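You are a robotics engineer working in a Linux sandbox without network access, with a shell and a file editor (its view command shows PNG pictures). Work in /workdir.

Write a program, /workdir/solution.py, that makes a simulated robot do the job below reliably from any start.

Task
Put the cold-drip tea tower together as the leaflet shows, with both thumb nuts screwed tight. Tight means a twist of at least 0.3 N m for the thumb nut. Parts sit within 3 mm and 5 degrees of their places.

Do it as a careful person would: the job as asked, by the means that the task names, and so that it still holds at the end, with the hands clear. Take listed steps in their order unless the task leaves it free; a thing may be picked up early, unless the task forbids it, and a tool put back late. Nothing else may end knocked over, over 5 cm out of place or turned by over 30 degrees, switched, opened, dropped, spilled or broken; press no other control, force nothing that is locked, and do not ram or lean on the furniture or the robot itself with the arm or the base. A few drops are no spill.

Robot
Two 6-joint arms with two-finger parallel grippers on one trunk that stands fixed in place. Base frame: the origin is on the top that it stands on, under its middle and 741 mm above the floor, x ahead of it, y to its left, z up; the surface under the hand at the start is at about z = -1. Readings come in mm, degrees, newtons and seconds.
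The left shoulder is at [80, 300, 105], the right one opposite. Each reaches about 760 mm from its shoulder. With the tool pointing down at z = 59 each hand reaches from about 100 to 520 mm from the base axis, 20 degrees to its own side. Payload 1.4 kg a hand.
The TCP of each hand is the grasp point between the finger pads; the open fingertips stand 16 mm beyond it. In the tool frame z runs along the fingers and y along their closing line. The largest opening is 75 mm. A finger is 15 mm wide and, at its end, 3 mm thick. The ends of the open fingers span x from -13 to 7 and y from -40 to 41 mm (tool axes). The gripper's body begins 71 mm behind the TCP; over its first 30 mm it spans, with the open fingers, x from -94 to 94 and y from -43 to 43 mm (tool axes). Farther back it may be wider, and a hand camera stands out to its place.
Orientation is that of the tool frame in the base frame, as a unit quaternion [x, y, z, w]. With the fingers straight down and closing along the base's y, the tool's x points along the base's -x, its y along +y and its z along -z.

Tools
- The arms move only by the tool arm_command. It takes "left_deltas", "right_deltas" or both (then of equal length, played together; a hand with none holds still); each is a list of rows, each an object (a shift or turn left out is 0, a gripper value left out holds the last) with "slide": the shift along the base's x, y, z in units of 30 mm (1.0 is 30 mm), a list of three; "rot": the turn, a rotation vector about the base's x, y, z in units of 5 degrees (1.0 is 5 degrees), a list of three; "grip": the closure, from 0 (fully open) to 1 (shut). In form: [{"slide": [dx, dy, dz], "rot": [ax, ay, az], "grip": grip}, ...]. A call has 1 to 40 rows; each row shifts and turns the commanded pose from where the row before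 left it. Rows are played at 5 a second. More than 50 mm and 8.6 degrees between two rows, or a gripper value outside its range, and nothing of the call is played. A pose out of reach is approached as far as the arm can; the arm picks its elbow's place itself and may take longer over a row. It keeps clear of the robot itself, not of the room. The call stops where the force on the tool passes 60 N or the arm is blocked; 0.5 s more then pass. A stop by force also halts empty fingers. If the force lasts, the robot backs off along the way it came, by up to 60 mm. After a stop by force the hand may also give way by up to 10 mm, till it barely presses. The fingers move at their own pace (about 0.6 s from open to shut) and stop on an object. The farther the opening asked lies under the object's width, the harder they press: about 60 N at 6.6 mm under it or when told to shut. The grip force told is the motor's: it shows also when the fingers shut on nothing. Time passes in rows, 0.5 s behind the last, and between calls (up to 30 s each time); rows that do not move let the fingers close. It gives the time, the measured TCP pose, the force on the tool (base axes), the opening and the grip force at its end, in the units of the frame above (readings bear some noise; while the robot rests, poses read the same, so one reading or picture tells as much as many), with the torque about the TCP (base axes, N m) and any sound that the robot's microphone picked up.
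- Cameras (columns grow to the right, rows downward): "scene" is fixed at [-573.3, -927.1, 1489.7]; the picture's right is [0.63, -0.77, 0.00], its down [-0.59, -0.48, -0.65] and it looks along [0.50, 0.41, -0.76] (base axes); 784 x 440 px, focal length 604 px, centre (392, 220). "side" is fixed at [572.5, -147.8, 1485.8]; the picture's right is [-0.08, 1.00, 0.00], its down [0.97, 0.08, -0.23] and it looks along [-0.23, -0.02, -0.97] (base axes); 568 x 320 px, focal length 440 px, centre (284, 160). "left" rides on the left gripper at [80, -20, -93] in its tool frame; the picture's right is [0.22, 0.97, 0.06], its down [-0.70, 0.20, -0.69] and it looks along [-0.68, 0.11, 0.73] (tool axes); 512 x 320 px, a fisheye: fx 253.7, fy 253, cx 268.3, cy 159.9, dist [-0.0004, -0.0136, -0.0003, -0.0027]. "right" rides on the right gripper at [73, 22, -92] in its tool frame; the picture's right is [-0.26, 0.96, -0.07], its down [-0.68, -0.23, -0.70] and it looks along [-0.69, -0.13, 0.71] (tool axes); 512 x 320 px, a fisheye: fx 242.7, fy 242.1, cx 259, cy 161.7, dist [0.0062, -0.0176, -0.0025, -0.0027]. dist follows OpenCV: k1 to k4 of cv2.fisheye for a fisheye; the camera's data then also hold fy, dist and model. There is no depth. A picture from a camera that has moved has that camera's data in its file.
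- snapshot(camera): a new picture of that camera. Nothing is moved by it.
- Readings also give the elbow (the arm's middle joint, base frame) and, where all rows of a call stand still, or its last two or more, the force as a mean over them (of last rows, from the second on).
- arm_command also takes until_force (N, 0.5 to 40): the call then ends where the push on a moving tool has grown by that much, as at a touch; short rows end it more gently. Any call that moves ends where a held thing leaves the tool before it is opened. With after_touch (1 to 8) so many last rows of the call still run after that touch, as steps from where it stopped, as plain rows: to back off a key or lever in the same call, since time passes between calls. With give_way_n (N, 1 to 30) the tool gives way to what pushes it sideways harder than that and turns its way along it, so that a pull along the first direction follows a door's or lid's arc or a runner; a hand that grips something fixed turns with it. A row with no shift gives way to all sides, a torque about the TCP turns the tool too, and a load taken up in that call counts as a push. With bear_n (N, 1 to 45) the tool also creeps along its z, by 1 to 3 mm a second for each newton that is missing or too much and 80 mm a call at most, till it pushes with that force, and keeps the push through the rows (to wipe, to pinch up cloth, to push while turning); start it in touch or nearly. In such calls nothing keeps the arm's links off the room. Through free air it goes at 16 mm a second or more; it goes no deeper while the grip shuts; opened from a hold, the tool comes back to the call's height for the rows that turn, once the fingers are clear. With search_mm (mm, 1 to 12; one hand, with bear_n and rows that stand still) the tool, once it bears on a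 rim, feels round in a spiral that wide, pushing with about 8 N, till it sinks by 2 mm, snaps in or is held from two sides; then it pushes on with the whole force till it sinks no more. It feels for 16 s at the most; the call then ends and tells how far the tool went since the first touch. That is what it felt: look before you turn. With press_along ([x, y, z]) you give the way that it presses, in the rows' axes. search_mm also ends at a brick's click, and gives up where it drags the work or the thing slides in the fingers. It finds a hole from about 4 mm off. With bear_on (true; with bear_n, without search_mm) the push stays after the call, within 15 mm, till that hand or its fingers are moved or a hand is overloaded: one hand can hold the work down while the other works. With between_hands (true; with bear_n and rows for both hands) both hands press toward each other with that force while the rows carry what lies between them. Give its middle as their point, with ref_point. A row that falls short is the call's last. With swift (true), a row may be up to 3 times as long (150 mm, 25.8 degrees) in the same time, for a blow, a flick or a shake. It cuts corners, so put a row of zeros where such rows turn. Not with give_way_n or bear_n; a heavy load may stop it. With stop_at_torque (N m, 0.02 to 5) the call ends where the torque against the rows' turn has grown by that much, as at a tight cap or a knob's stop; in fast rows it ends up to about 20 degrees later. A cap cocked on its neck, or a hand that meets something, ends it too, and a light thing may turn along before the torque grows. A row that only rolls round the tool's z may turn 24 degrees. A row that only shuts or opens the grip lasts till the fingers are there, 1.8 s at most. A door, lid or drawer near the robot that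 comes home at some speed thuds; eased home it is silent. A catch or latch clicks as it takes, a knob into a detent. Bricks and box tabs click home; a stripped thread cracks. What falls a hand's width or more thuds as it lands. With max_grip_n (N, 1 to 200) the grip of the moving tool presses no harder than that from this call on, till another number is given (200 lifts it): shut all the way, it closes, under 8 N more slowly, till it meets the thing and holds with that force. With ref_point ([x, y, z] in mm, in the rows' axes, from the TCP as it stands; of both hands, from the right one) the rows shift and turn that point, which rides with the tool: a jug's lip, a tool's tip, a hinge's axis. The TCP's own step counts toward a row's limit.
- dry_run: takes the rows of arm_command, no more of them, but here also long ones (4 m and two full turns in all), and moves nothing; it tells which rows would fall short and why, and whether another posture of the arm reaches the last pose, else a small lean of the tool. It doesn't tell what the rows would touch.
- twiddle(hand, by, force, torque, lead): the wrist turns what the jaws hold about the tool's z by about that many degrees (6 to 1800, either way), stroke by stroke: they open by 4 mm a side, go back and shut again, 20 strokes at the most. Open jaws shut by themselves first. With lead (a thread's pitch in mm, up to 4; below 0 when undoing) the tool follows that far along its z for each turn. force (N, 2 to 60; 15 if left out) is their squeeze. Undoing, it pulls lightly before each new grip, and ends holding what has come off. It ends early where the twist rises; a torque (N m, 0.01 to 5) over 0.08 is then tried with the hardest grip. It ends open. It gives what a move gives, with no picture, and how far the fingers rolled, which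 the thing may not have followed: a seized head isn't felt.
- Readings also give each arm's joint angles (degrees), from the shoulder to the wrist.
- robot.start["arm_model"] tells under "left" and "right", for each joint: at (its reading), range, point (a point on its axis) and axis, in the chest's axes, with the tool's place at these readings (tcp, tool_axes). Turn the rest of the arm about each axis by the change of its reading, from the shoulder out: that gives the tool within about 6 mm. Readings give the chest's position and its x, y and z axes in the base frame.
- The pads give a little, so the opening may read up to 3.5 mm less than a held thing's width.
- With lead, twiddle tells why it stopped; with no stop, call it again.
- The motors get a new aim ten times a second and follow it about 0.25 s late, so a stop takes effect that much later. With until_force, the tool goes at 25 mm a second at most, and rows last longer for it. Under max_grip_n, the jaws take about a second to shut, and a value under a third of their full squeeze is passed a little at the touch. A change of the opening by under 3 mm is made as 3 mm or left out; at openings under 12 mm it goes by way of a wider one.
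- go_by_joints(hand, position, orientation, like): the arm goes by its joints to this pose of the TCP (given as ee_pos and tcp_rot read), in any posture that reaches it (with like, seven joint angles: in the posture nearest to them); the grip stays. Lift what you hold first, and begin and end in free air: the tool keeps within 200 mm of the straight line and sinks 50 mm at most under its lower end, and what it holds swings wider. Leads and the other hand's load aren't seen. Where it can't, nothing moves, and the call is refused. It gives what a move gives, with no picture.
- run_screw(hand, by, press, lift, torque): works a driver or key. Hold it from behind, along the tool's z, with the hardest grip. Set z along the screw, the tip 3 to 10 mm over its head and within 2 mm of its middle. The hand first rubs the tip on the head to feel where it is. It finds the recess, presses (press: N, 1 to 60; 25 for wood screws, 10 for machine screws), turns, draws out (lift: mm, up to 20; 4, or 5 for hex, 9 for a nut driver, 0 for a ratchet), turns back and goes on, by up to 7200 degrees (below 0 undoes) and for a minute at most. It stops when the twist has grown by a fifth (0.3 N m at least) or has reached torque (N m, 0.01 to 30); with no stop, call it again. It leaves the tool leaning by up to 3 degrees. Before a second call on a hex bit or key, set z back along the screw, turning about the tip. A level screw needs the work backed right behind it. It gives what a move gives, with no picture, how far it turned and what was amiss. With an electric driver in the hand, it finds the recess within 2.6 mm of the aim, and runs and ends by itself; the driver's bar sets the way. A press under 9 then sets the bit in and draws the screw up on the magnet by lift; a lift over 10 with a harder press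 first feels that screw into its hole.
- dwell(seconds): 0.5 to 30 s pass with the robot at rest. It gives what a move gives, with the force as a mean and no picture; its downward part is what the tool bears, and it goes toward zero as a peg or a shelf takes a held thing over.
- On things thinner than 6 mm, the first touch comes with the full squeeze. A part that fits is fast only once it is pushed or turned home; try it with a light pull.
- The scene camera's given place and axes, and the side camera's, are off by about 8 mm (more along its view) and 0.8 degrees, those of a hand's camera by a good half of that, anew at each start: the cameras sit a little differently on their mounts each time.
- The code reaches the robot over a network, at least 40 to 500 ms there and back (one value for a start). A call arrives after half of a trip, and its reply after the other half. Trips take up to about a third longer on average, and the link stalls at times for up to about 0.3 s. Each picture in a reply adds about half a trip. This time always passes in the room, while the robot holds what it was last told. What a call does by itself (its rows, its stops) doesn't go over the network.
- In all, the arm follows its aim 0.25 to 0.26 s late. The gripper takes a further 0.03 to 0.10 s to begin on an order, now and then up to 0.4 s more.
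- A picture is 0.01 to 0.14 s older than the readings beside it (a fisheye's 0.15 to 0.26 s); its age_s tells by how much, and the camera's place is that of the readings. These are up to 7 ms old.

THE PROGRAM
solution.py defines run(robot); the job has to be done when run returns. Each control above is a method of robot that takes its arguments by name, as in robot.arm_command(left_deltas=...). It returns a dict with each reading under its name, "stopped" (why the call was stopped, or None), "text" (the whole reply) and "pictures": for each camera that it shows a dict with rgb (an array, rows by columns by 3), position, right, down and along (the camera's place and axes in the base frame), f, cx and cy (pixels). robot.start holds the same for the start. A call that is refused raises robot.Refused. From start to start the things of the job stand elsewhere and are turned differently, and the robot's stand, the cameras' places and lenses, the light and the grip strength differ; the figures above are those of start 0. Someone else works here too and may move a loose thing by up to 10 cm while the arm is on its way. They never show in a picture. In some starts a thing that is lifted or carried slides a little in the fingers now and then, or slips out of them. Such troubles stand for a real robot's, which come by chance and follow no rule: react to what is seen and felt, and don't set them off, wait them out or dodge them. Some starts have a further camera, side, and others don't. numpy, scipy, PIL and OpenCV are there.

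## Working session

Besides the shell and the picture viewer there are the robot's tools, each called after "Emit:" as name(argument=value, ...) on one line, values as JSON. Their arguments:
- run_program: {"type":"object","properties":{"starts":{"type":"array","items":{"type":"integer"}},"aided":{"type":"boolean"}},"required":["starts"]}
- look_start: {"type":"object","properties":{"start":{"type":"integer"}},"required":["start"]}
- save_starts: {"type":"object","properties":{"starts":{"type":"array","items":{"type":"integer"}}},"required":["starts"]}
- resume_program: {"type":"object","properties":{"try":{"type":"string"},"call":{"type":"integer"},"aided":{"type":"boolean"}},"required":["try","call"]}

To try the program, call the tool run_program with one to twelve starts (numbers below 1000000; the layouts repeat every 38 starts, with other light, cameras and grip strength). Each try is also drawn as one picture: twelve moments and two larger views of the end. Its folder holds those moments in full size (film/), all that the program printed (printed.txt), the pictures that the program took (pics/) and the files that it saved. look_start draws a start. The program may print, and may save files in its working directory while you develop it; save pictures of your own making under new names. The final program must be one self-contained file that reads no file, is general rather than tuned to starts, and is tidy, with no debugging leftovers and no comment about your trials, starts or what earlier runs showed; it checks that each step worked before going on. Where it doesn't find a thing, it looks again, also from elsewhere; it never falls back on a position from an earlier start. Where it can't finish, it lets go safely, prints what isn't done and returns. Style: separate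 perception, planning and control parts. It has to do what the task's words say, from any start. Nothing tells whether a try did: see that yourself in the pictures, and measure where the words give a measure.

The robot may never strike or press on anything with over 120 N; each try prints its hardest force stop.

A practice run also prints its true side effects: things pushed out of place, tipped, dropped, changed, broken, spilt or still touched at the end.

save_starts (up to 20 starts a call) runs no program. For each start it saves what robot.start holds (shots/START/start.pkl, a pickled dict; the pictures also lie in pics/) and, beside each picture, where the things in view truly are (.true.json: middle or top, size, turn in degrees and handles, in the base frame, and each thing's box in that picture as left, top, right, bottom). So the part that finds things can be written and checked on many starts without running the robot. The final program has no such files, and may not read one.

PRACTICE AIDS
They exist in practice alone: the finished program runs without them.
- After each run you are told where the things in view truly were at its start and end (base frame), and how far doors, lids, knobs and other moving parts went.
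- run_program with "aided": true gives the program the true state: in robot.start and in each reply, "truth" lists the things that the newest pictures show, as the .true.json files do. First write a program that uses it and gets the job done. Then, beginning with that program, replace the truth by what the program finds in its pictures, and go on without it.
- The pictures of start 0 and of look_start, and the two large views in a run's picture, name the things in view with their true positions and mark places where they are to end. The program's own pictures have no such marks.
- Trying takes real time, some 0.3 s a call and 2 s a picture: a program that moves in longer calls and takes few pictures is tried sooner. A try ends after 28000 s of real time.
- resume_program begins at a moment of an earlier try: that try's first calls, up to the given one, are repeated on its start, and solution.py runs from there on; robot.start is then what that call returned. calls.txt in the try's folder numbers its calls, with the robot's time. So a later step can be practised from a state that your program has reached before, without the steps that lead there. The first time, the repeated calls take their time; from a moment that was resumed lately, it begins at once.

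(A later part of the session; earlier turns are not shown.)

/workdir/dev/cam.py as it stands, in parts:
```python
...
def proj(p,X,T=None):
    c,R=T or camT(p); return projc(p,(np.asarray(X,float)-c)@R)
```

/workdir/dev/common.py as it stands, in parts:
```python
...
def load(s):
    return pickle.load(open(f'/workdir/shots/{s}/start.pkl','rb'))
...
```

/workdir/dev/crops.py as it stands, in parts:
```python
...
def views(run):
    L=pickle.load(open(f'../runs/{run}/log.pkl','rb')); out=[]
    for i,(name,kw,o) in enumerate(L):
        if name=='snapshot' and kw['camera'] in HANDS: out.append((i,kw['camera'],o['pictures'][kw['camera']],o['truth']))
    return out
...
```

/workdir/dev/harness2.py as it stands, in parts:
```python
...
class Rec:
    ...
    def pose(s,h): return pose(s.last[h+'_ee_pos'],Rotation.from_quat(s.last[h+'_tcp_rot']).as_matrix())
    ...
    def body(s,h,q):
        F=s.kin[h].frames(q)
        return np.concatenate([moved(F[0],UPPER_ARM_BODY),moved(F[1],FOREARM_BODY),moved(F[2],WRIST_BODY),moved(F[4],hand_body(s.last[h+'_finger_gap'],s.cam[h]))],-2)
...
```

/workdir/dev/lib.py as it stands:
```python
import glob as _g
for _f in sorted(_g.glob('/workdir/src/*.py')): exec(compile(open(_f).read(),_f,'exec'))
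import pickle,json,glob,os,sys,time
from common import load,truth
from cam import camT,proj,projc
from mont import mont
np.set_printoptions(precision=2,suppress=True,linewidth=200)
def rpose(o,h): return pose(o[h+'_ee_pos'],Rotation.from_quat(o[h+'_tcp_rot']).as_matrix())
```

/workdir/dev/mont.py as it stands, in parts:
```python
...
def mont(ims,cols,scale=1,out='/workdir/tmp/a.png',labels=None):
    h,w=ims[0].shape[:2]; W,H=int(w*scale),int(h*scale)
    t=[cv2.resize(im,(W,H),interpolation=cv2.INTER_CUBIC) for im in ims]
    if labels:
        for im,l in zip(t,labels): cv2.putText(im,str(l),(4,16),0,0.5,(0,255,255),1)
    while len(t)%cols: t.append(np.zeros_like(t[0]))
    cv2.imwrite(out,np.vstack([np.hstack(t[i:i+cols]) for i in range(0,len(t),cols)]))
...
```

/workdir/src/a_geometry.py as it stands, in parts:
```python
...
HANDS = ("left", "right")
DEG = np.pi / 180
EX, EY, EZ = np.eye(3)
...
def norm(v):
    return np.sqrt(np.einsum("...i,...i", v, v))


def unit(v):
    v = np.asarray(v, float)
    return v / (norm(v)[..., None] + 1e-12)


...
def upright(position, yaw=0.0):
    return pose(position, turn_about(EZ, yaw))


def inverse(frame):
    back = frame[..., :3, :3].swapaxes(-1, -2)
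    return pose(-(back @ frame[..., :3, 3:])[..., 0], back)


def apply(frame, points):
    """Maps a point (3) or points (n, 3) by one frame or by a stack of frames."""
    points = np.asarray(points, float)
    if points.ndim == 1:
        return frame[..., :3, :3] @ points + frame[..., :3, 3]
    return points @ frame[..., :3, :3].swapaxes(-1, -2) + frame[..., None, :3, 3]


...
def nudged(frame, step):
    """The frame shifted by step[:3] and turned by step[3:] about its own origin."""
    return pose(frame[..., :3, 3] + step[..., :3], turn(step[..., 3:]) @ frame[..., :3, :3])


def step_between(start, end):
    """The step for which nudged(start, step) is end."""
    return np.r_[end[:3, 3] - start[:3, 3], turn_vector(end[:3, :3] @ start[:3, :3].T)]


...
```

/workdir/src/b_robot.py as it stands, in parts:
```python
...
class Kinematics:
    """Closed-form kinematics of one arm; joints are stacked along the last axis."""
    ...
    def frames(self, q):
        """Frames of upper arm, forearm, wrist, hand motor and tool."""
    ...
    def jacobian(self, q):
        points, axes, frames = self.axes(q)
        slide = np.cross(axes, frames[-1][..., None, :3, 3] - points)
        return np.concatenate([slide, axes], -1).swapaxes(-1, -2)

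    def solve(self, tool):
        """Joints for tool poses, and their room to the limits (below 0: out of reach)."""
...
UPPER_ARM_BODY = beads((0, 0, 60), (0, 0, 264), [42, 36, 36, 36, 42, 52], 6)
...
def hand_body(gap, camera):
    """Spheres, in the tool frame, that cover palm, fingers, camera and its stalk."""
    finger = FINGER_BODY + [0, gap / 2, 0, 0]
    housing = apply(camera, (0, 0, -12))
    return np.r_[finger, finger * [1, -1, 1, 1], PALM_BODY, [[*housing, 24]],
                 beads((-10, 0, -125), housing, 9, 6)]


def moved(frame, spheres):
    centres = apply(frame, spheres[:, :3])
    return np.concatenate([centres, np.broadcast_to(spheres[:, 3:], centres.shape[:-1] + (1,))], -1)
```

View /workdir/tmp/b.png

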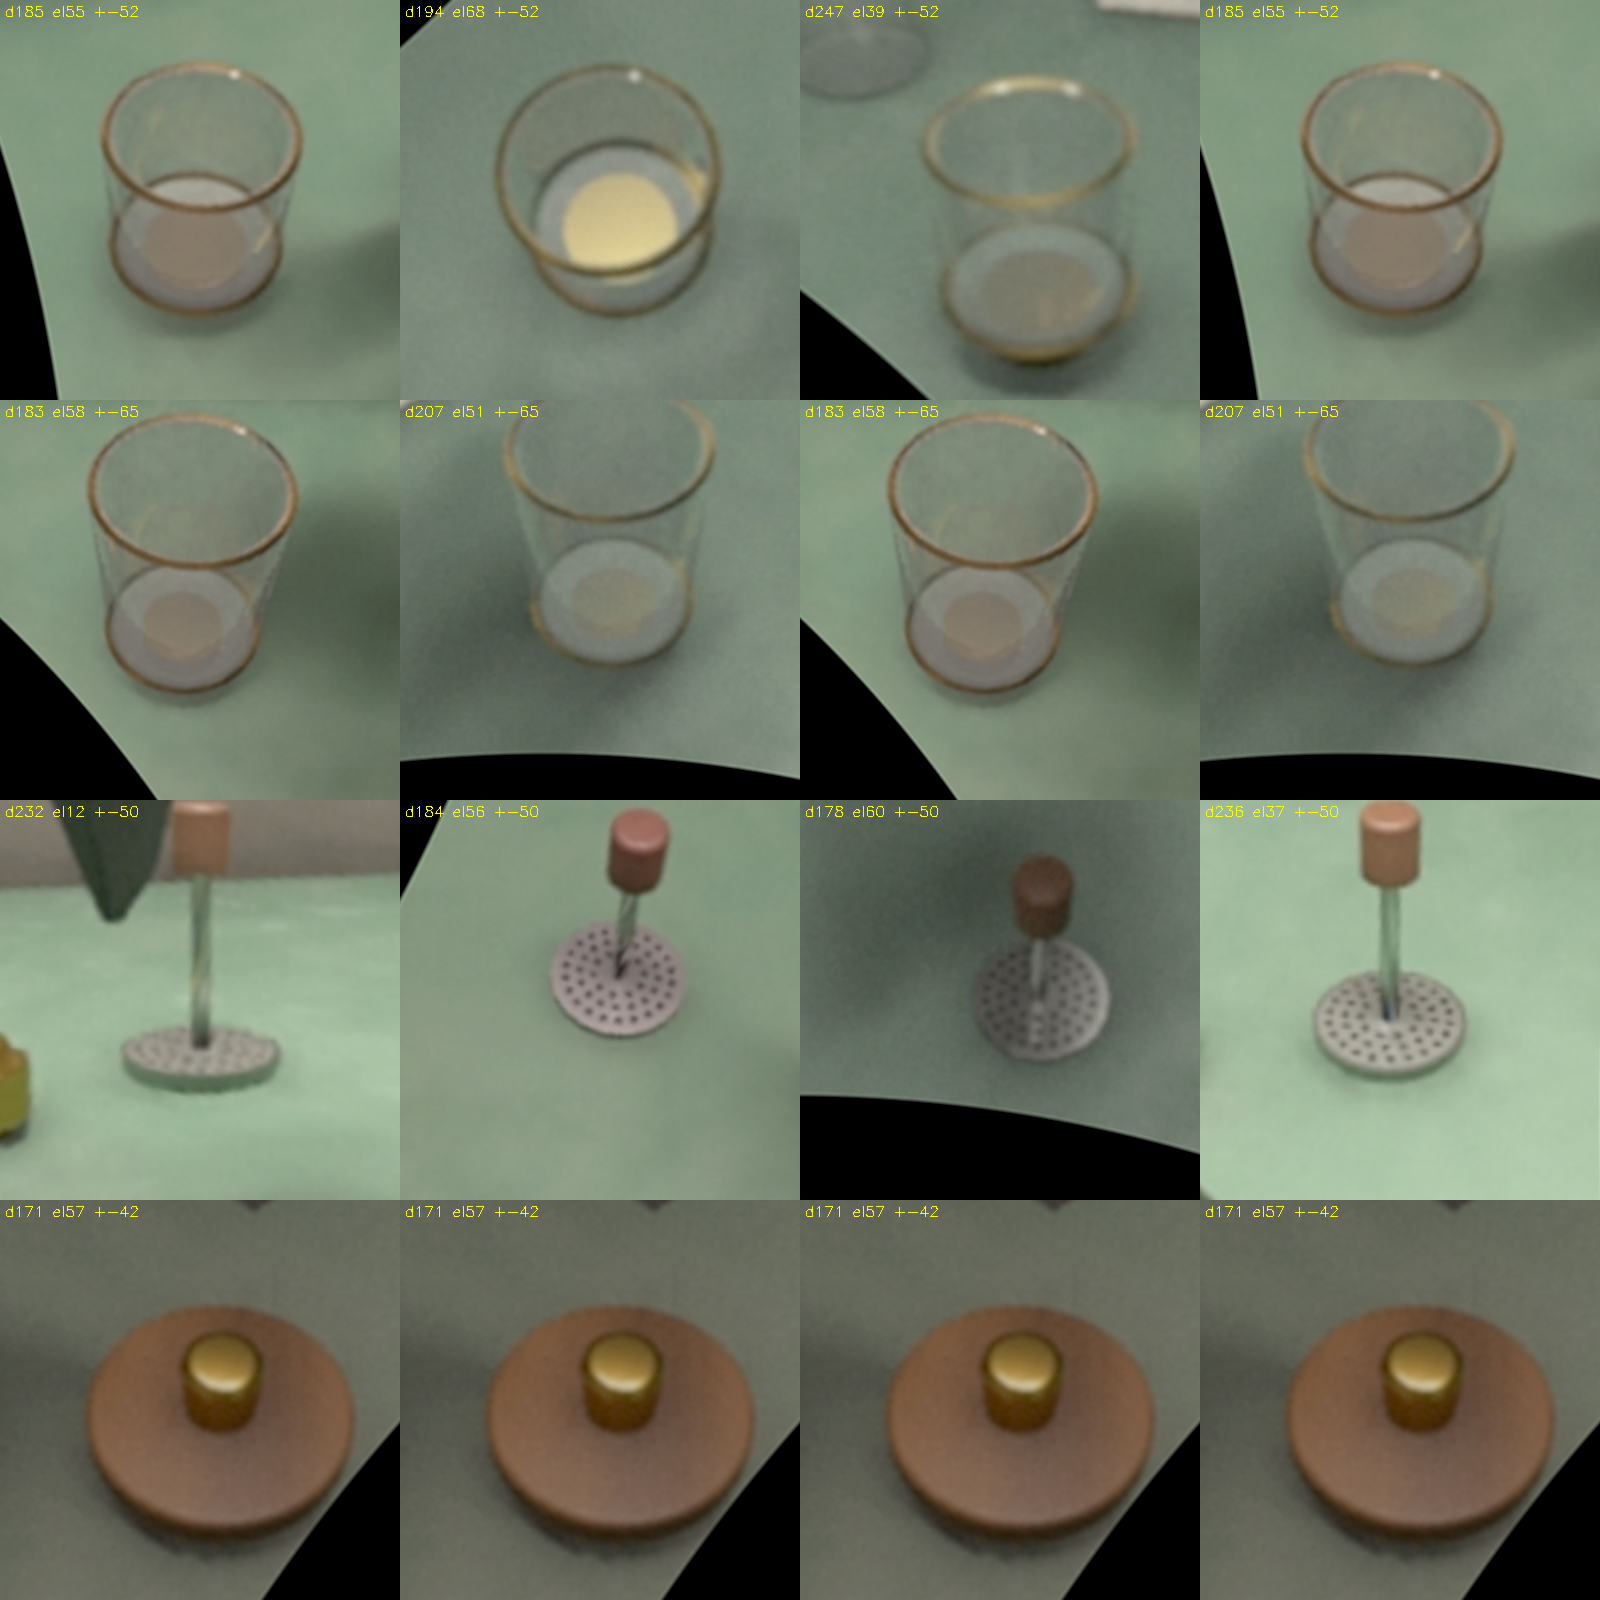

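View /workdir/tmp/a.png

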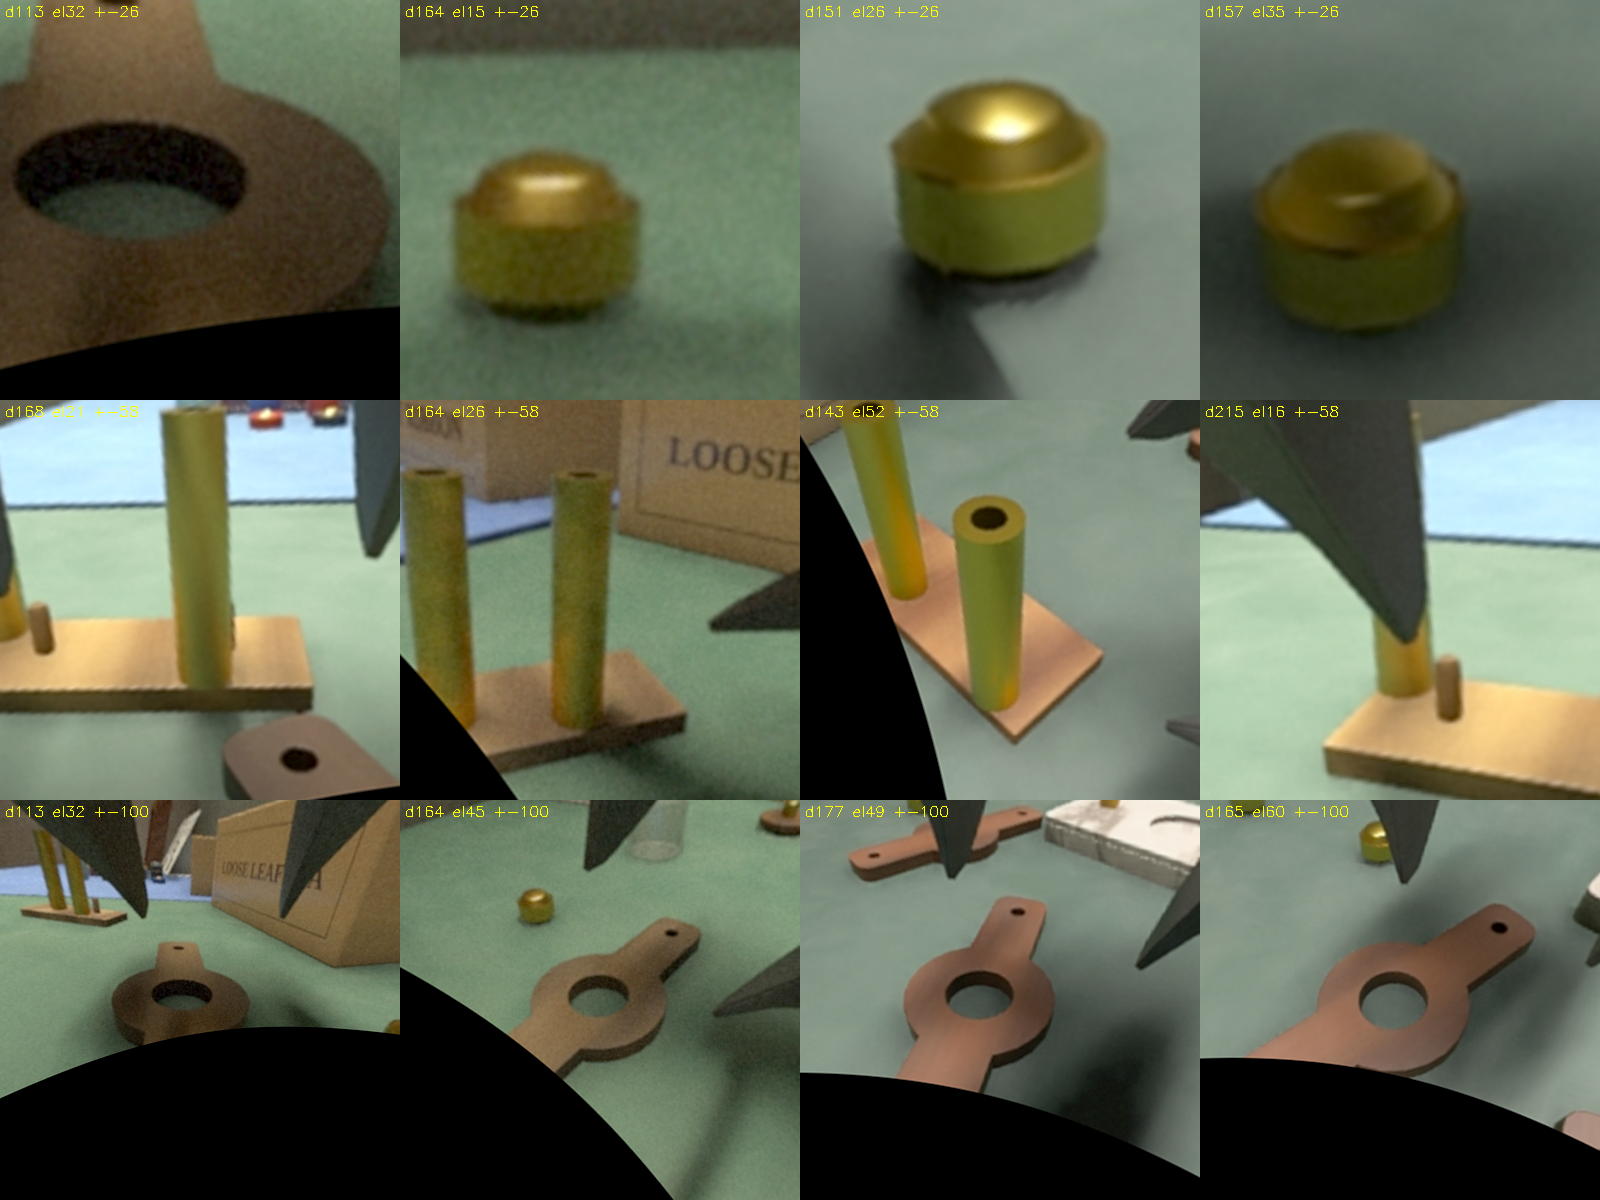

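```bash
cd /workdir/dev; python3 -c "
from crops import *
ims=[]
def ortho(p):
    g=np.mgrid[650:0:-1.5,450:-250:-1.5]; X=np.stack([g[0],g[1],0*g[0]-2],-1); m=proj(p,X).astype(np.float32)
    im=np.log(cv2.remap(p['rgb'].mean(2).astype(np.float32),m[...,0],m[...,1],cv2.INTER_LINEAR)+8)
    d=cv2.GaussianBlur(im,(0,0),1.5)-cv2.GaussianBlur(im,(0,0),5)
    return cv2.cvtColor(np.clip(128+d*4000,0,255).astype(np.uint8),cv2.COLOR_GRAY2BGR)
for r in('006_start6','006_start9'):
    V=[v for v in views(r) if v[2]['position'][2]>250 and v[2]['along'][2]<-.75]
    print(len(V))
    L=pickle.load(open(f'../runs/{r}/log.pkl','rb'))
    ims+=[ortho(v[2]) for v in (V[0],V[2],V[-2])]+[ortho([o for n,k,o in L if k.get('camera')=='scene'][0]['pictures']['scene'])]
mont(ims,4,1)
"
```

```text
10
11
```

View /workdir/tmp/a.png

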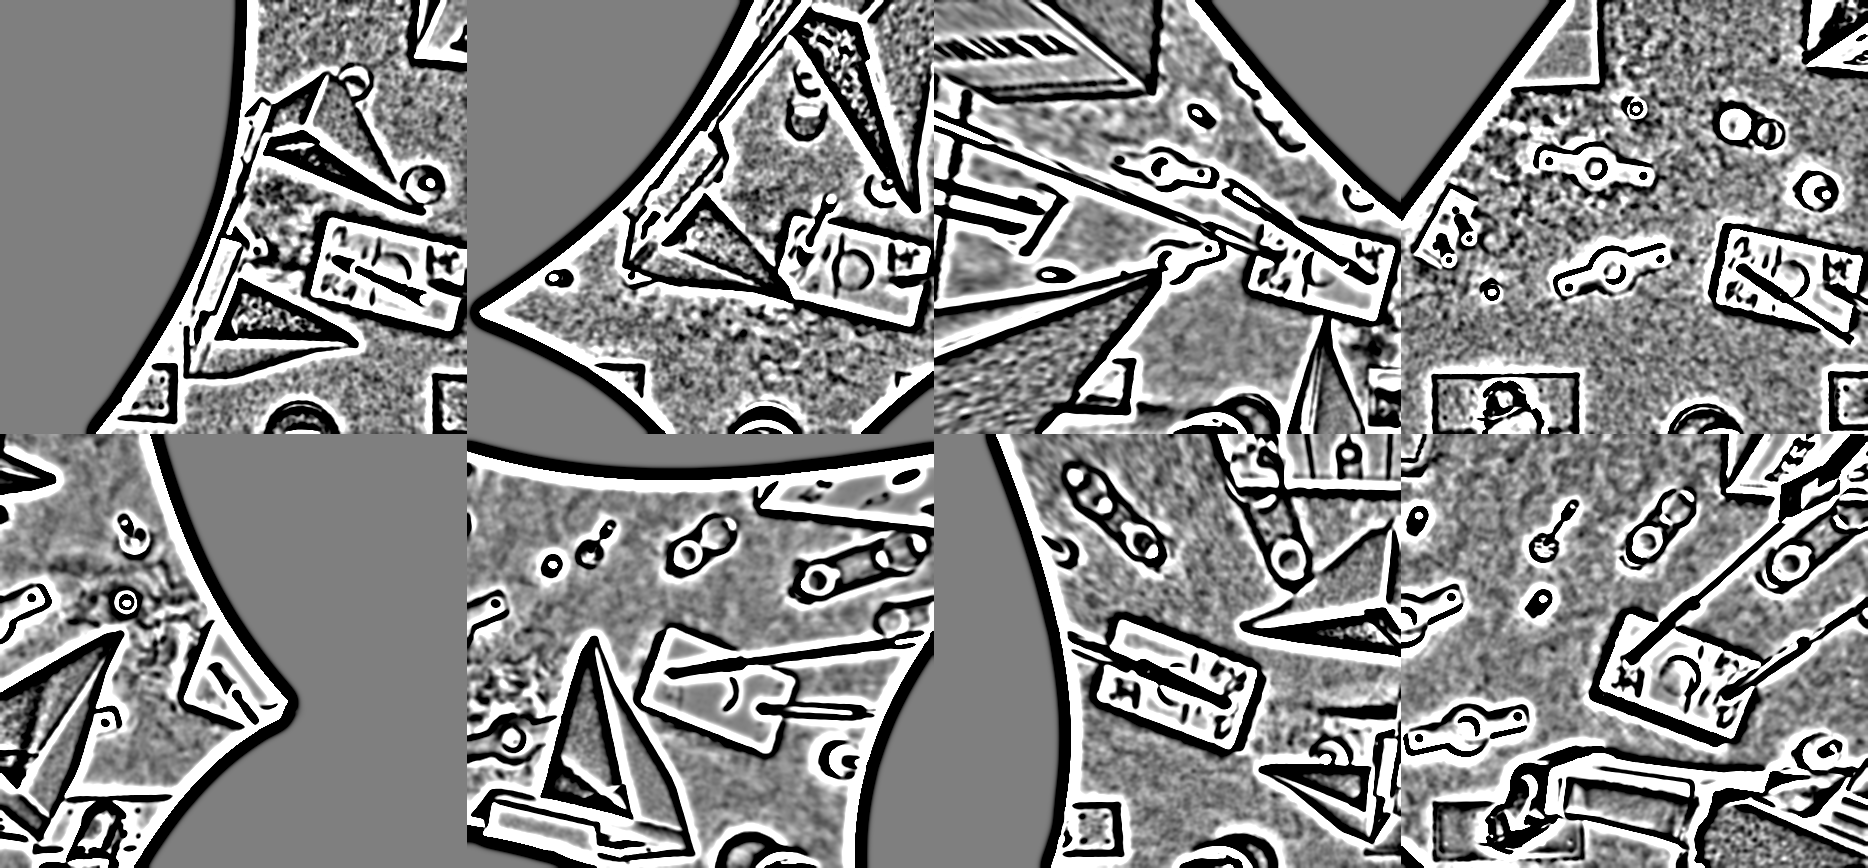

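```bash
cd /workdir/src; cat > c_kit.py <<'EOF'


# =============================================================================
# Models of the kit (nominal size; one common scale is measured at each run)
# =============================================================================

WOOD, BRASS, STEEL, MARBLE, GLASS, RING, RUBBER, CREASE = range(8)
SPACING = 2.0


def arc(radius, start=0.0, end=360.0, centre=(0, 0)):
    """Rows of x, y and outward normal along an arc; a radius below 0 makes a hole."""
    count = max(int(abs(radius) * (end - start) * DEG / SPACING), int((end - start) / 18))
    angle = (start + (np.arange(count) + 0.5) / count * (end - start)) * DEG
    out = np.c_[np.cos(angle), np.sin(angle)]
    return np.c_[centre + abs(radius) * out, np.sign(radius) * out]


def line(start, end):
    """Rows of x, y and outward normal along a side that runs anticlockwise."""
    start, end = np.array(start, float), np.array(end, float)
    count = max(2, int(norm(end - start) / SPACING))
    along = unit(end - start)
    return np.c_[start + np.outer((np.arange(count) + 0.5) / count, end - start),
                 np.tile([along[1], -along[0]], (count, 1))]


def mirrored(*quarter):
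    quarter = np.concatenate(quarter)
    return np.concatenate([quarter * [x, y, x, y] for x in (1, -1) for y in (1, -1)])


def box_faces(low, high):
    """Half spaces (normal, offset) of a box."""
    return np.c_[np.r_[np.eye(3), -np.eye(3)], np.r_[high, np.negative(low)]]


class Shape:
    """The edges that a part shows in pictures and the solids with which it hides others.

    The origin is the middle of the part's foot and z is up.
    """

    def __init__(self, radius, height):
        self.radius, self.height = radius, height
        self.edges = np.zeros((0, 14))  # point, tangent, two face normals, stuff, sharp
        self.flanks = np.zeros((0, 7))  # centre, radius, slope (r, z), stuff
        self.drums, self.blocks = [], []

    def edge(self, contour, z, below, above, stuff, sharp=True):
        """A level edge between two faces whose normals are given as (outward, up)."""
        one = np.ones((len(contour), 1))
        out = contour[:, 2:]
        rows = np.c_[contour[:, :2], z * one, -out[:, 1], out[:, 0], 0 * one, out * below[0],
                     below[1] * one, out * above[0], above[1] * one, stuff * one, sharp * one]
        self.edges = np.r_[self.edges, rows]
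        return self

    def ring(self, radius, z, stuff=RING):
        return self.edge(arc(radius), z, (0, -1), (0, 1), stuff)

    def plate(self, contour, low, high, stuff):
        self.edge(contour, low, (0, -1), (1, 0), stuff)
        return self.edge(contour, high, (1, 0), (0, 1), stuff)

    def mouth(self, radius, z, facing=1, centre=(0, 0)):
        return self.edge(arc(-radius, centre=centre), z, (0, facing), (0, facing), CREASE)

    def flank(self, start, end, stuff, centre=(0, 0)):
        """The side of a cone between two profile points (radius, z)."""
        radius, z = line(start, end).T[:2]
        slope = unit(np.subtract(end, start))
        self.flanks = np.r_[self.flanks, [(*centre, h, r, *slope, stuff) for r, h in zip(radius, z)]]
        return self

    def lathe(self, profile, stuff, sharp=(), centre=(0, 0)):
        """An opaque turned body; sharp lists the profile points that show as creases."""
        profile = np.array(profile, float)
        normals = unit(np.diff(profile, axis=0))[:, ::-1] * [1, -1]
        for i, (radius, z) in enumerate(profile[1:-1], 1):
            self.edge(arc(radius, centre=centre), z, normals[i - 1], normals[i], stuff, i in sharp)
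        for start, end in zip(profile, profile[1:]):
            if end[1] > start[1] and min(start[0], end[0]) > 0:
                self.flank(start, end, stuff, centre)
                self.drums.append((*centre, min(start[0], end[0]), start[1], end[1]))
        return self

    def outline(self, eye):
        """Points, tangents, outward normals and stuffs of the edges turned to the eye."""
        e = self.edges
        sight = unit(eye - e[:, :3])
        a, b = (sight * e[:, 6:9]).sum(1), (sight * e[:, 9:12]).sum(1)
        border, crease = a * b < 0, (a > 0) & (b > 0) & (e[:, 13] > 0)
        level = np.c_[e[:, :6], np.abs(b)[:, None] * e[:, 6:9] + np.abs(a)[:, None] * e[:, 9:12],
                      np.where(border, e[:, 12], CREASE)]
        f = np.r_[self.flanks, self.flanks]
        sight = eye - f[:, :3]
        cosine = (f[:, 3] + f[:, 4] / f[:, 5] * sight[:, 2]) / (norm(sight[:, :2]) + 1e-9)
        angle = (np.arctan2(sight[:, 1], sight[:, 0])
                 + np.repeat([1, -1], len(self.flanks)) * np.arccos(np.clip(cosine, -1, 1)))
        out = np.c_[np.cos(angle), np.sin(angle), 0 * angle]
        sides = np.c_[f[:, :3] + f[:, 3:4] * out, f[:, 4:5] * out + f[:, 5:6] * EZ,
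                      f[:, 5:6] * out - f[:, 4:5] * EZ, f[:, 6]]
        rows = np.r_[level, sides][np.r_[border | crease, np.abs(cosine) < 0.95]]
        return rows[:, :3], rows[:, 3:6], rows[:, 6:9], rows[:, 9].astype(int)

    def hides(self, eye, points, swell):
        """Which points lie behind this part when its solids are swollen by that much."""
        rays = points - eye
        hidden = np.zeros(len(points), bool)
        for faces in self.blocks:
            enter, leave = ray_span(eye, rays, faces + [0, 0, 0, swell])
            hidden |= enter < leave
        for x, y, radius, low, high in self.drums:
            slab = np.array([[0, 0, 1, high + swell], [0, 0, -1, swell - low]])
            enter, leave = ray_span(eye, rays, slab)
            offset, square = eye[:2] - (x, y), norm(rays[:, :2]) ** 2 + 1e-9
            middle = -(rays[:, :2] @ offset) / square
            half = np.sqrt(np.maximum(middle ** 2 - (offset @ offset - (radius + swell) ** 2) / square, 0))
            hidden |= np.maximum(enter, middle - half) < np.minimum(leave, middle + half)
        return hidden


def ray_span(eye, rays, faces):
    """The shares of each ray at which it enters and leaves a convex body."""
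    rate = rays @ faces[:, :3].T + 1e-9
    share = (faces[:, 3] - faces[:, :3] @ eye) / rate
    return np.where(rate < 0, share, 0).max(1).clip(0), np.where(rate > 0, share, 1).min(1).clip(None, 1)


ROD_X, ROD_RADIUS, ROD_TOP = 75.0, 4.0, 238.0
SLAB_TOP, RECESS_FLOOR, POST_TOP = 20.0, 17.0, 118.0
SHELF_THICKNESS, SLEEVE_LENGTH = 12.0, 82.0


def base_shape():
    shape = Shape(120, ROD_TOP)
    slab = mirrored(line((105, 0), (105, 52)), arc(8, 0, 90, (97, 52)), line((97, 60), (0, 60)))
    shape.plate(slab, 0, SLAB_TOP, MARBLE).mouth(29.5, SLAB_TOP)
    shape.blocks += [box_faces((-105, -53, 0), (105, 53, SLAB_TOP)),
                     box_faces((-98, -60, 0), (98, 60, SLAB_TOP))]
    for centre in ((-ROD_X, 0), (ROD_X, 0)):
        shape.lathe([(12, SLAB_TOP), (9, SLAB_TOP), (9, POST_TOP), (0, POST_TOP)], BRASS, (1,), centre)
        shape.lathe([(ROD_RADIUS, POST_TOP), (ROD_RADIUS, ROD_TOP), (0, ROD_TOP)], STEEL, (), centre)
    return shape


def shelf_shape():
    top = SHELF_THICKNESS
    shape = Shape(93, top)
    shape.plate(mirrored(line((92, 0), (92, 9)), arc(8, 0, 90, (84, 9)), line((84, 17), (34, 17)),
                         arc(37, 29, 90)), 0, top, WOOD)
    for radius, x in ((4.6, -ROD_X), (17, 0), (4.6, ROD_X)):
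        shape.mouth(radius, top, 1, (x, 0)).mouth(radius, 0, -1, (x, 0))
    shape.blocks += [box_faces((-92, -10, 0), (92, 10, top)), box_faces((-86, -17, 0), (86, 17, top))]
    shape.drums.append((0, 0, 37, 0, top))
    return shape


def beaker_shape(radius, foot, height):
    shape = Shape(radius + 1, height).lathe([(0, 0), (16, 0), (16, foot), (0, foot)], BRASS)
    shape.ring(radius, foot + 1).ring(radius, height - 1)
    return shape.flank((radius, foot + 4), (radius, height - 4), GLASS)


def carafe_shape():
    shape = Shape(28.5, 88).ring(19, 87).ring(27, 1.5, GLASS)
    return shape.flank((28.5, 5), (28.5, 48), GLASS).flank((28, 52), (18, 70), GLASS)


def press_shape():
    shape = Shape(20.3, 66).lathe([(0, 0), (20.3, 0), (20.3, 3), (0, 3)], STEEL, (2,))
    shape.lathe([(2.2, 3), (2.2, 50)], STEEL)
    return shape.lathe([(0, 50), (6.5, 50), (6.5, 65), (5.5, 66), (0, 66)], WOOD)


def lid_shape():
    shape = Shape(29.5, 31).lathe([(24, 0), (24, 7)], WOOD)
    shape.lathe([(0, 7), (29.5, 7), (29.5, 13), (28, 15), (0, 15)], WOOD)
    return shape.lathe([(9, 15), (7.5, 15), (7.5, 29.5), (6, 31), (0, 31)], BRASS, (1,))


def sleeve_shape():
    top = SLEEVE_LENGTH
    shape = Shape(9, top).lathe([(0, 0), (9, 0), (9, top), (0, top)], BRASS)
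    return shape.mouth(4.6, top).mouth(4.6, 0, -1)


def nut_shape():
    return Shape(14, 23).lathe([(0, 0), (9, 0), (9, 3), (14, 3), (14, 16), (12, 16), (9, 21),
                                (4.5, 22.5), (0, 23)], BRASS, (4,))


def board_shape():
    shape = Shape(65, 28).plate(mirrored(line((60, 0), (60, 25)), line((60, 25), (0, 25))), 0, 10, WOOD)
    shape.blocks.append(box_faces((-60, -25, 0), (60, 25, 10)))
    return shape


SHAPES = {"base": base_shape(), "shelf": shelf_shape(), "board": board_shape(),
          "carafe": carafe_shape(), "short beaker": beaker_shape(24, 16, 66),
          "tall beaker": beaker_shape(28, 12, 94), "press": press_shape(), "lid": lid_shape(),
          "sleeve": sleeve_shape(), "nut": nut_shape()}
EOF
cat > d_pictures.py <<'EOF'


# =============================================================================
# Perception: pictures and their edges
# =============================================================================

def sample(image, pixels):
    """Bilinear values of an image at pixels (..., 2)."""
    grid = np.asarray(pixels, np.float32).reshape(len(pixels), -1, 2)
    values = cv2.remap(image, grid, None, cv2.INTER_LINEAR, borderMode=cv2.BORDER_REPLICATE)
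    return values.reshape(np.shape(pixels)[:-1] + image.shape[2:])


def blur(image, sigma):
    return cv2.GaussianBlur(image, (0, 0), sigma)


def camera_pose(picture):
    axes = np.array([picture["right"], picture["down"], picture["along"]], float).T
    return pose(picture["position"], Rotation.from_matrix(axes).as_matrix())


class Lens:
    """The fisheye lens of a hand camera."""

    def __init__(self, picture):
        self.focal = np.array([picture["f"], picture["fy"]])
        self.centre = np.array([picture["cx"], picture["cy"]]) - 0.5
        self.dist = np.array(picture["dist"], float)
        self.size = np.array(picture["rgb"].shape[1::-1])

    def bend(self, angle):
        s, k = np.minimum(angle, 1.3) ** 2, self.dist
        return angle * (1 + s * (k[0] + s * (k[1] + s * (k[2] + s * k[3]))))

    def project(self, points):
        side = norm(points[..., :2]) + 1e-9
        stretch = self.bend(np.arctan2(side, points[..., 2])) / side
        return self.centre + self.focal * points[..., :2] * stretch[..., None]

    def rays(self, pixels):
        flat = (pixels - self.centre) / self.focal
        angles = np.linspace(0, 1.6, 400)
        angle = np.interp(norm(flat), self.bend(angles), angles)[..., None]
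        return np.concatenate([unit(flat) * np.sin(angle), np.cos(angle)], -1)

    def shows(self, pixels, margin=4):
        inside = ((pixels >= margin) & (pixels <= self.size - 1 - margin)).all(-1)
        return inside & (norm((pixels - self.centre) / self.focal) < 1.02 - margin / 250)


class Picture:
    """A picture as lightness, redness and yellowness, with ways to find edges in it."""

    MIX = np.array([[0.35, 0.45, 0.2], [1.8, -1.8, 0], [0.55, 0.55, -1.1]], np.float32)

    def __init__(self, rgb):
        self.rgb = rgb
        self.colour = np.log(blur(rgb.astype(np.float32), 0.7) + 40) @ self.MIX.T
        smooth = blur(self.colour, 0.7)
        self.dx, self.dy = (cv2.Sobel(smooth, -1, i, 1 - i, scale=1 / 8) for i in (1, 0))
        xx, yy, xy = ((a * b).sum(2) for a, b in
                      ((self.dx, self.dx), (self.dy, self.dy), (self.dx, self.dy)))
        self.grain = max(float(np.sqrt(np.percentile((xx + yy)[:, 60:-60], 35))), 0.003)
        self.lines = np.dstack([xx - yy, 2 * xy]) / (xx + yy + (2.5 * self.grain + 0.012) ** 2)[..., None]

    def find_edges(self, pixels, normals, stuffs, reach):
        """Offsets along the normals to the likeliest edges nearby, and how clear these are."""
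        steps = np.arange(-np.ceil(reach) - 3, np.ceil(reach) + 3.1, 0.5)
        across = normals[:, ::-1] * [1, -1]
        spots = pixels[:, None] + steps[:, None] * normals[:, None]
        profile = sum(sample(self.colour, spots + k * across[:, None]) for k in (-1.3, 0, 1.3)) / 3
        slope = norm(profile[:, 6:-2] - profile[:, 2:-6]) / 2
        bulge = profile[:, 4:-4] - (profile[:, 8:] + profile[:, :-8]) / 2
        warm = np.maximum(bulge[..., 1] + bulge[..., 2], 0)
        strength = np.where((stuffs == RING)[:, None], 0.6 * warm, slope)
        left, middle, right = strength[:, :-2], strength[:, 1:-1], strength[:, 2:]
        steps = steps[5:-5]
        merit = np.sqrt(middle) * ((middle >= left) & (middle > right)) * np.exp(-0.7 * (steps / reach) ** 2)
        best = (np.arange(len(pixels)), merit.argmax(1))
        curve = np.minimum(left[best] - 2 * middle[best] + right[best], -1e-9)
        offsets = steps[best[1]] + np.clip(0.25 * (left[best] - right[best]) / curve, -0.3, 0.3)
        height = middle[best] * (merit[best] > 0)
        return offsets, height ** 3 / (height ** 3 + (2.5 * self.grain + 0.006) ** 3)
EOF
cd ../dev; cat > fit0.py <<'EOF'
from crops import *
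KIND={'marble tower base':'base','glass carafe':'carafe','walnut shelf':'shelf','short glass beaker':'short beaker','tall glass beaker':'tall beaker','leaf press':'press','walnut lid':'lid','brass sleeve':'sleeve','thumb nut':'nut','peg board':'board'}
def tscale(T):
    a=b=0
    for t in T:
        if t['name']=='marble tower base': a+=sum(t['size']);b+=568
        if t['name']=='walnut shelf': a+=sum(t['size']);b+=270
    return a/b
def tobjs(T,s):
    z=np.mean([t['centre'][2]-SHAPES[KIND[t['name']]].height*s/2 for t in T if t['name'] in KIND and 'sleeve' not in t['name']])
    return [(KIND[t['name']],upright((*t['centre'][:2],z+10*s*('sleeve' in t['name'])),(t['yaw']+90*('peg' in t['name']))*DEG)) for t in T if t['name'] in KIND]
def visible(lens,C,objs,s,spheres):
    out=[]
    for j,(k,F) in enumerate(objs):
        B=inverse(F); P,T,N,S=SHAPES[k].outline(apply(B,C[:3,3])/s); W=apply(F,P*s)
        ok=lens.shows(lens.project(apply(inverse(C),W)))
        if not ok.any(): continue
        P,T,N,S,W=P[ok],T[ok],N[ok],S[ok],W[ok]; hid=np.zeros(len(P),bool)
        for j2,(k2,F2) in enumerate(objs):
            B2=inverse(F2); hid|=SHAPES[k2].hides(apply(B2,C[:3,3])/s,apply(B2,W)/s,-0.4 if j==j2 else 0.5)
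        d=unit(W-C[:3,3]); c=spheres[:,:3]-C[:3,3]; t=d@c.T
        hid|=((norm(c)**2-t**2<spheres[:,3]**2)&(t>0)&(t<norm(W-C[:3,3])[:,None])).any(1)
        if (~hid).any(): out.append((j,P[~hid],T[~hid],S[~hid]))
    return out
def pix(lens,C,W,T):
    B=inverse(C); X=apply(B,W); u=lens.project(X); d=(lens.project(X+0.1*T@B[:3,:3].T)-u)*10
    return u,unit(d)[:,::-1]*[1,-1],norm(d),X
def gradn(lens,X,u,n): return np.stack([((lens.project(X+0.01*e)-u)*n).sum(1)*100 for e in np.eye(3)],1)
def gather(vis,objs,s): return (np.concatenate([apply(objs[j][1],P*s) for j,P,T,S in vis]),np.concatenate([T@objs[j][1][:3,:3].T for j,P,T,S in vis]),np.concatenate([S for j,P,T,S in vis]))
def loadviews(run):
    L=pickle.load(open(f'../runs/{run}/log.pkl','rb')); s0=L[0][2]; V=[]; s=tscale(s0['truth']); peg=[t for t in s0['truth'] if 'peg' in t['name']]
    mount={h:inverse(rpose(s0,h))@camera_pose(s0['pictures'][h]) for h in HANDS}; last=s0
    for i,(name,kw,o) in enumerate(L):
        if 'left_ee_pos' in o: last=o; lastkw=kw
        if name=='snapshot' and kw['camera'] in HANDS:
            h=kw['camera'];p=o['pictures'][h]
            if o['truth'][0]['centre']!=s0['truth'][0]['centre']: continue
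            C=camera_pose(p);tool=C@inverse(mount[h]);k=Kinematics(h);q=k.solve(tool)[0];F=k.frames(q)
            if V and np.abs(V[-1]['q']-q).max()<0.01: continue
            sp=np.r_[moved(tool,hand_body(75,mount[h])[:-7]+[0,0,0,3]),moved(F[0],UPPER_ARM_BODY)]
            rows=[r for r in lastkw[h+'_deltas'] if norm(np.r_[r['slide'],r['rot']])>1e-6]
            dq=np.linalg.solve(k.jacobian(q),np.r_[np.array(rows[-1]['slide'])*30,np.array(rows[-1]['rot'])*5*DEG]) if rows else np.zeros(6)
            V.append(dict(i=i,h=h,rgb=p['rgb'],lens=Lens(p),C0=C,C=C.copy(),q=q,dq=dq,mount=mount[h],sp=moved(inverse(C),sp),objs=tobjs([t for t in o['truth'] if 'peg' not in t['name']]+peg,s),s=s))
    return V
def draw(v,sc=2):
    im=cv2.resize(np.clip(255*(v['rgb'][...,::-1]/255.)**.7,0,255).astype(np.uint8),None,fx=sc,fy=sc,interpolation=cv2.INTER_CUBIC)
    vis=visible(v['lens'],v['C'],v['objs'],v['s'],moved(v['C'],v['sp']))
    if vis:
        W,T,S=gather(vis,v['objs'],v['s']); u=np.round((pix(v['lens'],v['C'],W,T)[0]+.5)*sc-.5).astype(int); im[u[:,1],u[:,0]]=(255,0,255)
    return im
def fitview(v):
    pic=Picture(v['rgb']);lens=v['lens'];C=v['C'];objs=v['objs'];s=v['s']
    vis=visible(lens,C,objs,s,moved(C,v['sp'])); v['score']=0
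    if not vis: return
    W,T,S=gather(vis,objs,s); u,n,l,X=pix(lens,C,W,T); w=np.minimum(l,1.5)*(S!=GLASS); rng=np.random.default_rng(0)
    idx=rng.choice(len(W),400,p=w/w.sum()); n2=np.c_[n[idx,0]**2-n[idx,1]**2,2*n[idx,0]*n[idx,1]]
    k=Kinematics(v['h']); sig=np.r_[[4,4,4],np.ones(3)*2.5*DEG]; pop=np.zeros((1,6)); tool=v['C0']@inverse(v['mount'])
    for it,(b,f,N) in enumerate([(4,1,4000),(3,.4,1500),(2.5,.25,1500),(2,.15,1000),(1.5,.1,1000),(1,.06,1000)]):
        lines=blur(pic.lines,b); D=np.r_[pop,pop[rng.integers(len(pop),size=N)]+rng.normal(size=(N,6))*sig*f]
        Cs=nudged(tool,D)@v['mount']; U=lens.project(apply(inverse(Cs),W[idx])); sc=((sample(lines,U)*n2).sum(-1)*lens.shows(U)).mean(1)
        pop=D[np.argsort(-sc)[:20]]
    C=nudged(tool,pop[0])@v['mount']
    for reach in(4,3,3,2,2,1.5):
        vis=visible(lens,C,objs,s,moved(C,v['sp']))
        if not vis: return
        W,T,S=gather(vis,objs,s); u,n,l,X=pix(lens,C,W,T); off,cl=pic.find_edges(u,n,S,reach)
        g=gradn(lens,X,u,n)@C[:3,:3].T; J=-np.c_[g,np.cross(W-C[:3,3],g)]; d=np.zeros(6); w0=np.minimum(l,1.5)*np.where(S==GLASS,.2,1)
        for _ in range(5):
            w=w0*cl/(1+((off-J@d)/(reach/3))**2); H=J.T@(J*w[:,None]); d=np.linalg.solve(H+np.diag(1/sig**2),J.T@(w*off))
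        C=nudged(C,d)
    v['C']=C; v['score']=(w0*cl*(np.abs(off)<1.2)).sum()/w0.sum(); v['n']=w0.sum()
if __name__=='__main__':
  for run in sys.argv[1:]:
    V=loadviews(run)
    for v in V:
        fitview(v); t0=v['C0']@inverse(v['mount']); d=step_between(t0,v['C']@inverse(v['mount']))
        if run==sys.argv[1]: print(v['i'],v['h'],np.round(v['q']/DEG),'%.2f %d'%(v['score'],v.get('n',0)),d[:3],d[3:]/DEG,'tool',d[3:]@t0[:3,:3]/DEG)
    pickle.dump(V,open(f'../tmp/{run}.pkl','wb'))
    if run==sys.argv[1]: mont([draw(v) for v in V[3::8]][:6],2,.95)
EOF
time python3 fit0.py 006_start6 006_start0 006_start9
```

```text
6 left [  4. -40. 114.  80. -23.  71.] 0.78 493 [-11.98   1.69  10.18] [ 1.54 -3.28  1.96] tool [-3.14  1.09 -2.43]
8 left [-11. -43. 145.  49. -12. 100.] 0.82 915 [-8.33  5.89  8.46] [ 0.51 -3.1   2.28] tool [-2.18  2.49 -2.02]
10 left [-30.  -3. 129.  25.   1.  77.] 0.77 963 [-6.71  4.4   7.71] [ 0.32 -2.5   2.46] tool [-2.54  2.01 -1.38]
12 left [-31.  -0. 131.  73. -41.  77.] 0.87 717 [-2.43 -3.52  7.25] [ 0.1  -5.3  -0.44] tool [-3.47  2.06 -3.46]
14 left [-21.   5. 120.  55. -54. -15.] 0.72 604 [ -4.57 -10.4    2.57] [ 1.29 -4.99  0.92] tool [-2.47 -2.42 -3.94]
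16 left [-29.  25.  94.  62. -42. -94.] 0.82 598 [ 3.11 -9.62  7.68] [ 0.14 -4.03  1.01] tool [ 2.02 -1.9  -3.09]
18 left [ -18.   15.  110.   21.    7. -103.] 0.78 328 [ 0.19 -4.09  7.95] [ 1.05 -1.56  2.33] tool [ 1.8  -2.19 -0.96]
20 left [ -29.    7.  104.   51.   62. -101.] 0.76 912 [-1.29 -2.8  -3.07] [ 2.12 -1.17  0.99] tool [ 0.7  -2.52 -0.08]
22 left [-24.   6. 115.  37.  60. -37.] 0.77 1241 [-5.21 -3.55  0.11] [ 2.33 -0.82  1.05] tool [-2.19 -1.55 -0.17]
24 left [-32. -12. 115.  50.  51. -51.] 0.85 1178 [-3.83 -1.86  1.02] [ 1.66 -1.16  1.62] tool [-1.24 -2.26 -0.23]
26 left [-48. -20. 132.  19.  24. -47.] 0.75 1396 [-4.4  -3.03  5.55] [ 0.02 -0.8   2.39] tool [-0.78 -2.24 -0.84]
30 left [-52. -22. 150. -15.  18. -39.] 0.66 1126 [-7.48 -1.1   6.51] [-1.07 -0.13  2.43] tool [-0.78 -2.31 -1.07]
32 left [-62. -44. 146.  10.   3.  35.] 0.71 450 [-10.63   9.25   0.33] [-2.52 -0.2   2.75] tool [-3.18 -0.73 -1.82]
34 left [-65. -31. 122.  77.  -8.  -8.] 0.77 1002 [-4.79 -4.48  2.44] [-1.18 -3.23  1.81] tool [-2.4  -2.59 -1.62]
36 left [ -36.  -35.  147.   45.   -1. -101.] 0.87 951 [ 1.15 -3.15  9.96] [-0.35 -2.28  1.8 ] tool [ 2.31 -1.27 -1.26]
38 left [-22. -47. 150.  29.  57. -80.] 0.81 1051 [-1.99 -0.38  2.65] [ 0.86 -0.72  1.56] tool [ 0.06 -1.91  0.16]
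42 left [ 12. -31. 136.  38.  36. -95.] 0.89 952 [-3.27  4.03  5.18] [ 0.74 -0.81  2.04] tool [ 1.67 -1.54 -0.48]
44 left [-18. -22. 115.  68. -20. -97.] 0.77 444 [ 3.49 -1.5   8.88] [ 0.53 -2.44  1.81] tool [ 1.78 -1.56 -1.99]
46 left [-40.  14.  79.  74.  44. -73.] 0.79 1012 [-3.22 -3.49 -0.85] [ 1.71 -1.96  1.23] tool [-0.12 -2.88 -0.18]
50 left [-11.  12.  82.  72.  21.  41.] 0.81 1011 [-7.26  0.06  5.67] [ 2.37 -1.91  1.71] tool [-3.38  0.71 -0.48]
52 left [-55.   4.  76.  75.   3. 110.] 0.84 1116 [-4.11  2.66  7.92] [-0.44 -2.55  2.28] tool [-0.9   3.11 -1.16]
54 left [-38.  13. 124. -10. -26.  25.] 0.73 319 [-11.69  -3.76   5.92] [-1.44 -1.69  2.33] tool [-2.19 -0.45 -2.32]
56 left [-99. -42. 147.  26. -53. 100.] 0.86 1122 [-7.03  8.16  8.38] [-3.63 -0.28  1.86] tool [-1.33  2.25 -3.14]
59 left [ 32. -33. 141.  61. -18.  24.] 0.94 143 [-17.12   2.09  19.73] [3.55 0.4  1.9 ] tool [-3.66  0.42 -1.65]
62 right [-13. -20. 105.  74. -26.  -8.] 0.85 813 [-7.99  0.36  2.87] [-3.59 -2.68  0.81] tool [ 2.7  -1.9  -3.13]
64 right [  8. -18. 109.  66.   5.   8.] 0.83 664 [-6.39  3.52  5.32] [-2.3  -2.71  1.06] tool [ 1.67 -2.77 -1.82]
66 right [-20. -23. 139.  31. -10.  71.] 0.76 657 [-3.93  3.24  7.55] [-2.78 -1.7   1.2 ] tool [-1.69 -1.67 -2.54]
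68 right [-37.  10.  98.  58. -23.   9.] 0.72 302 [-7.47  1.47  1.11] [-3.74 -0.12  1.44] tool [ 2.23 -1.71 -2.86]
70 right [  9.  18.  68.  80. -40. -10.] 0.87 559 [-3.62  2.38  0.03] [-2.4  -3.54  0.98] tool [ 2.8  -0.82 -3.28]
73 right [79. 11. 99. 83. 26. 14.] 0.87 1235 [-10.37  13.62  -2.26] [ 1.42 -2.9   2.11] tool [ 2.29 -3.07 -0.45]
79 right [ 78.  -2. 100.  79.  41.  43.] 0.83 1495 [-14.15  14.96   1.01] [ 0.53 -2.97  1.42] tool [ 0.71 -3.23 -0.41]
81 right [ 87. -43. 130.  67.  33.   8.] 0.84 1085 [-12.28  10.58   5.3 ] [ 1.13 -3.28  0.37] tool [ 2.44 -2.38 -0.74]
87 right [ 86. -44. 129.  77.  30. -72.] 0.86 1187 [-7.92  8.6   9.7 ] [ 1.96 -3.48  1.22] tool [ 3.73  1.67 -0.83]
100 right [-71. -28. 145.  47. -65.  33.] 0.85 485 [-10.98   2.64  -1.04] [-4.03  1.05  1.29] tool [ 1.65 -0.84 -3.95]
102 right [-88.   3. 133.  74. -47. -16.] 0.77 430 [-16.28   2.6   -3.25] [-3.81  1.95  3.26] tool [ 3.6  -0.25 -4.  ]
real	1m1.179s
user	0m59.669s
sys	0m2.828s
```

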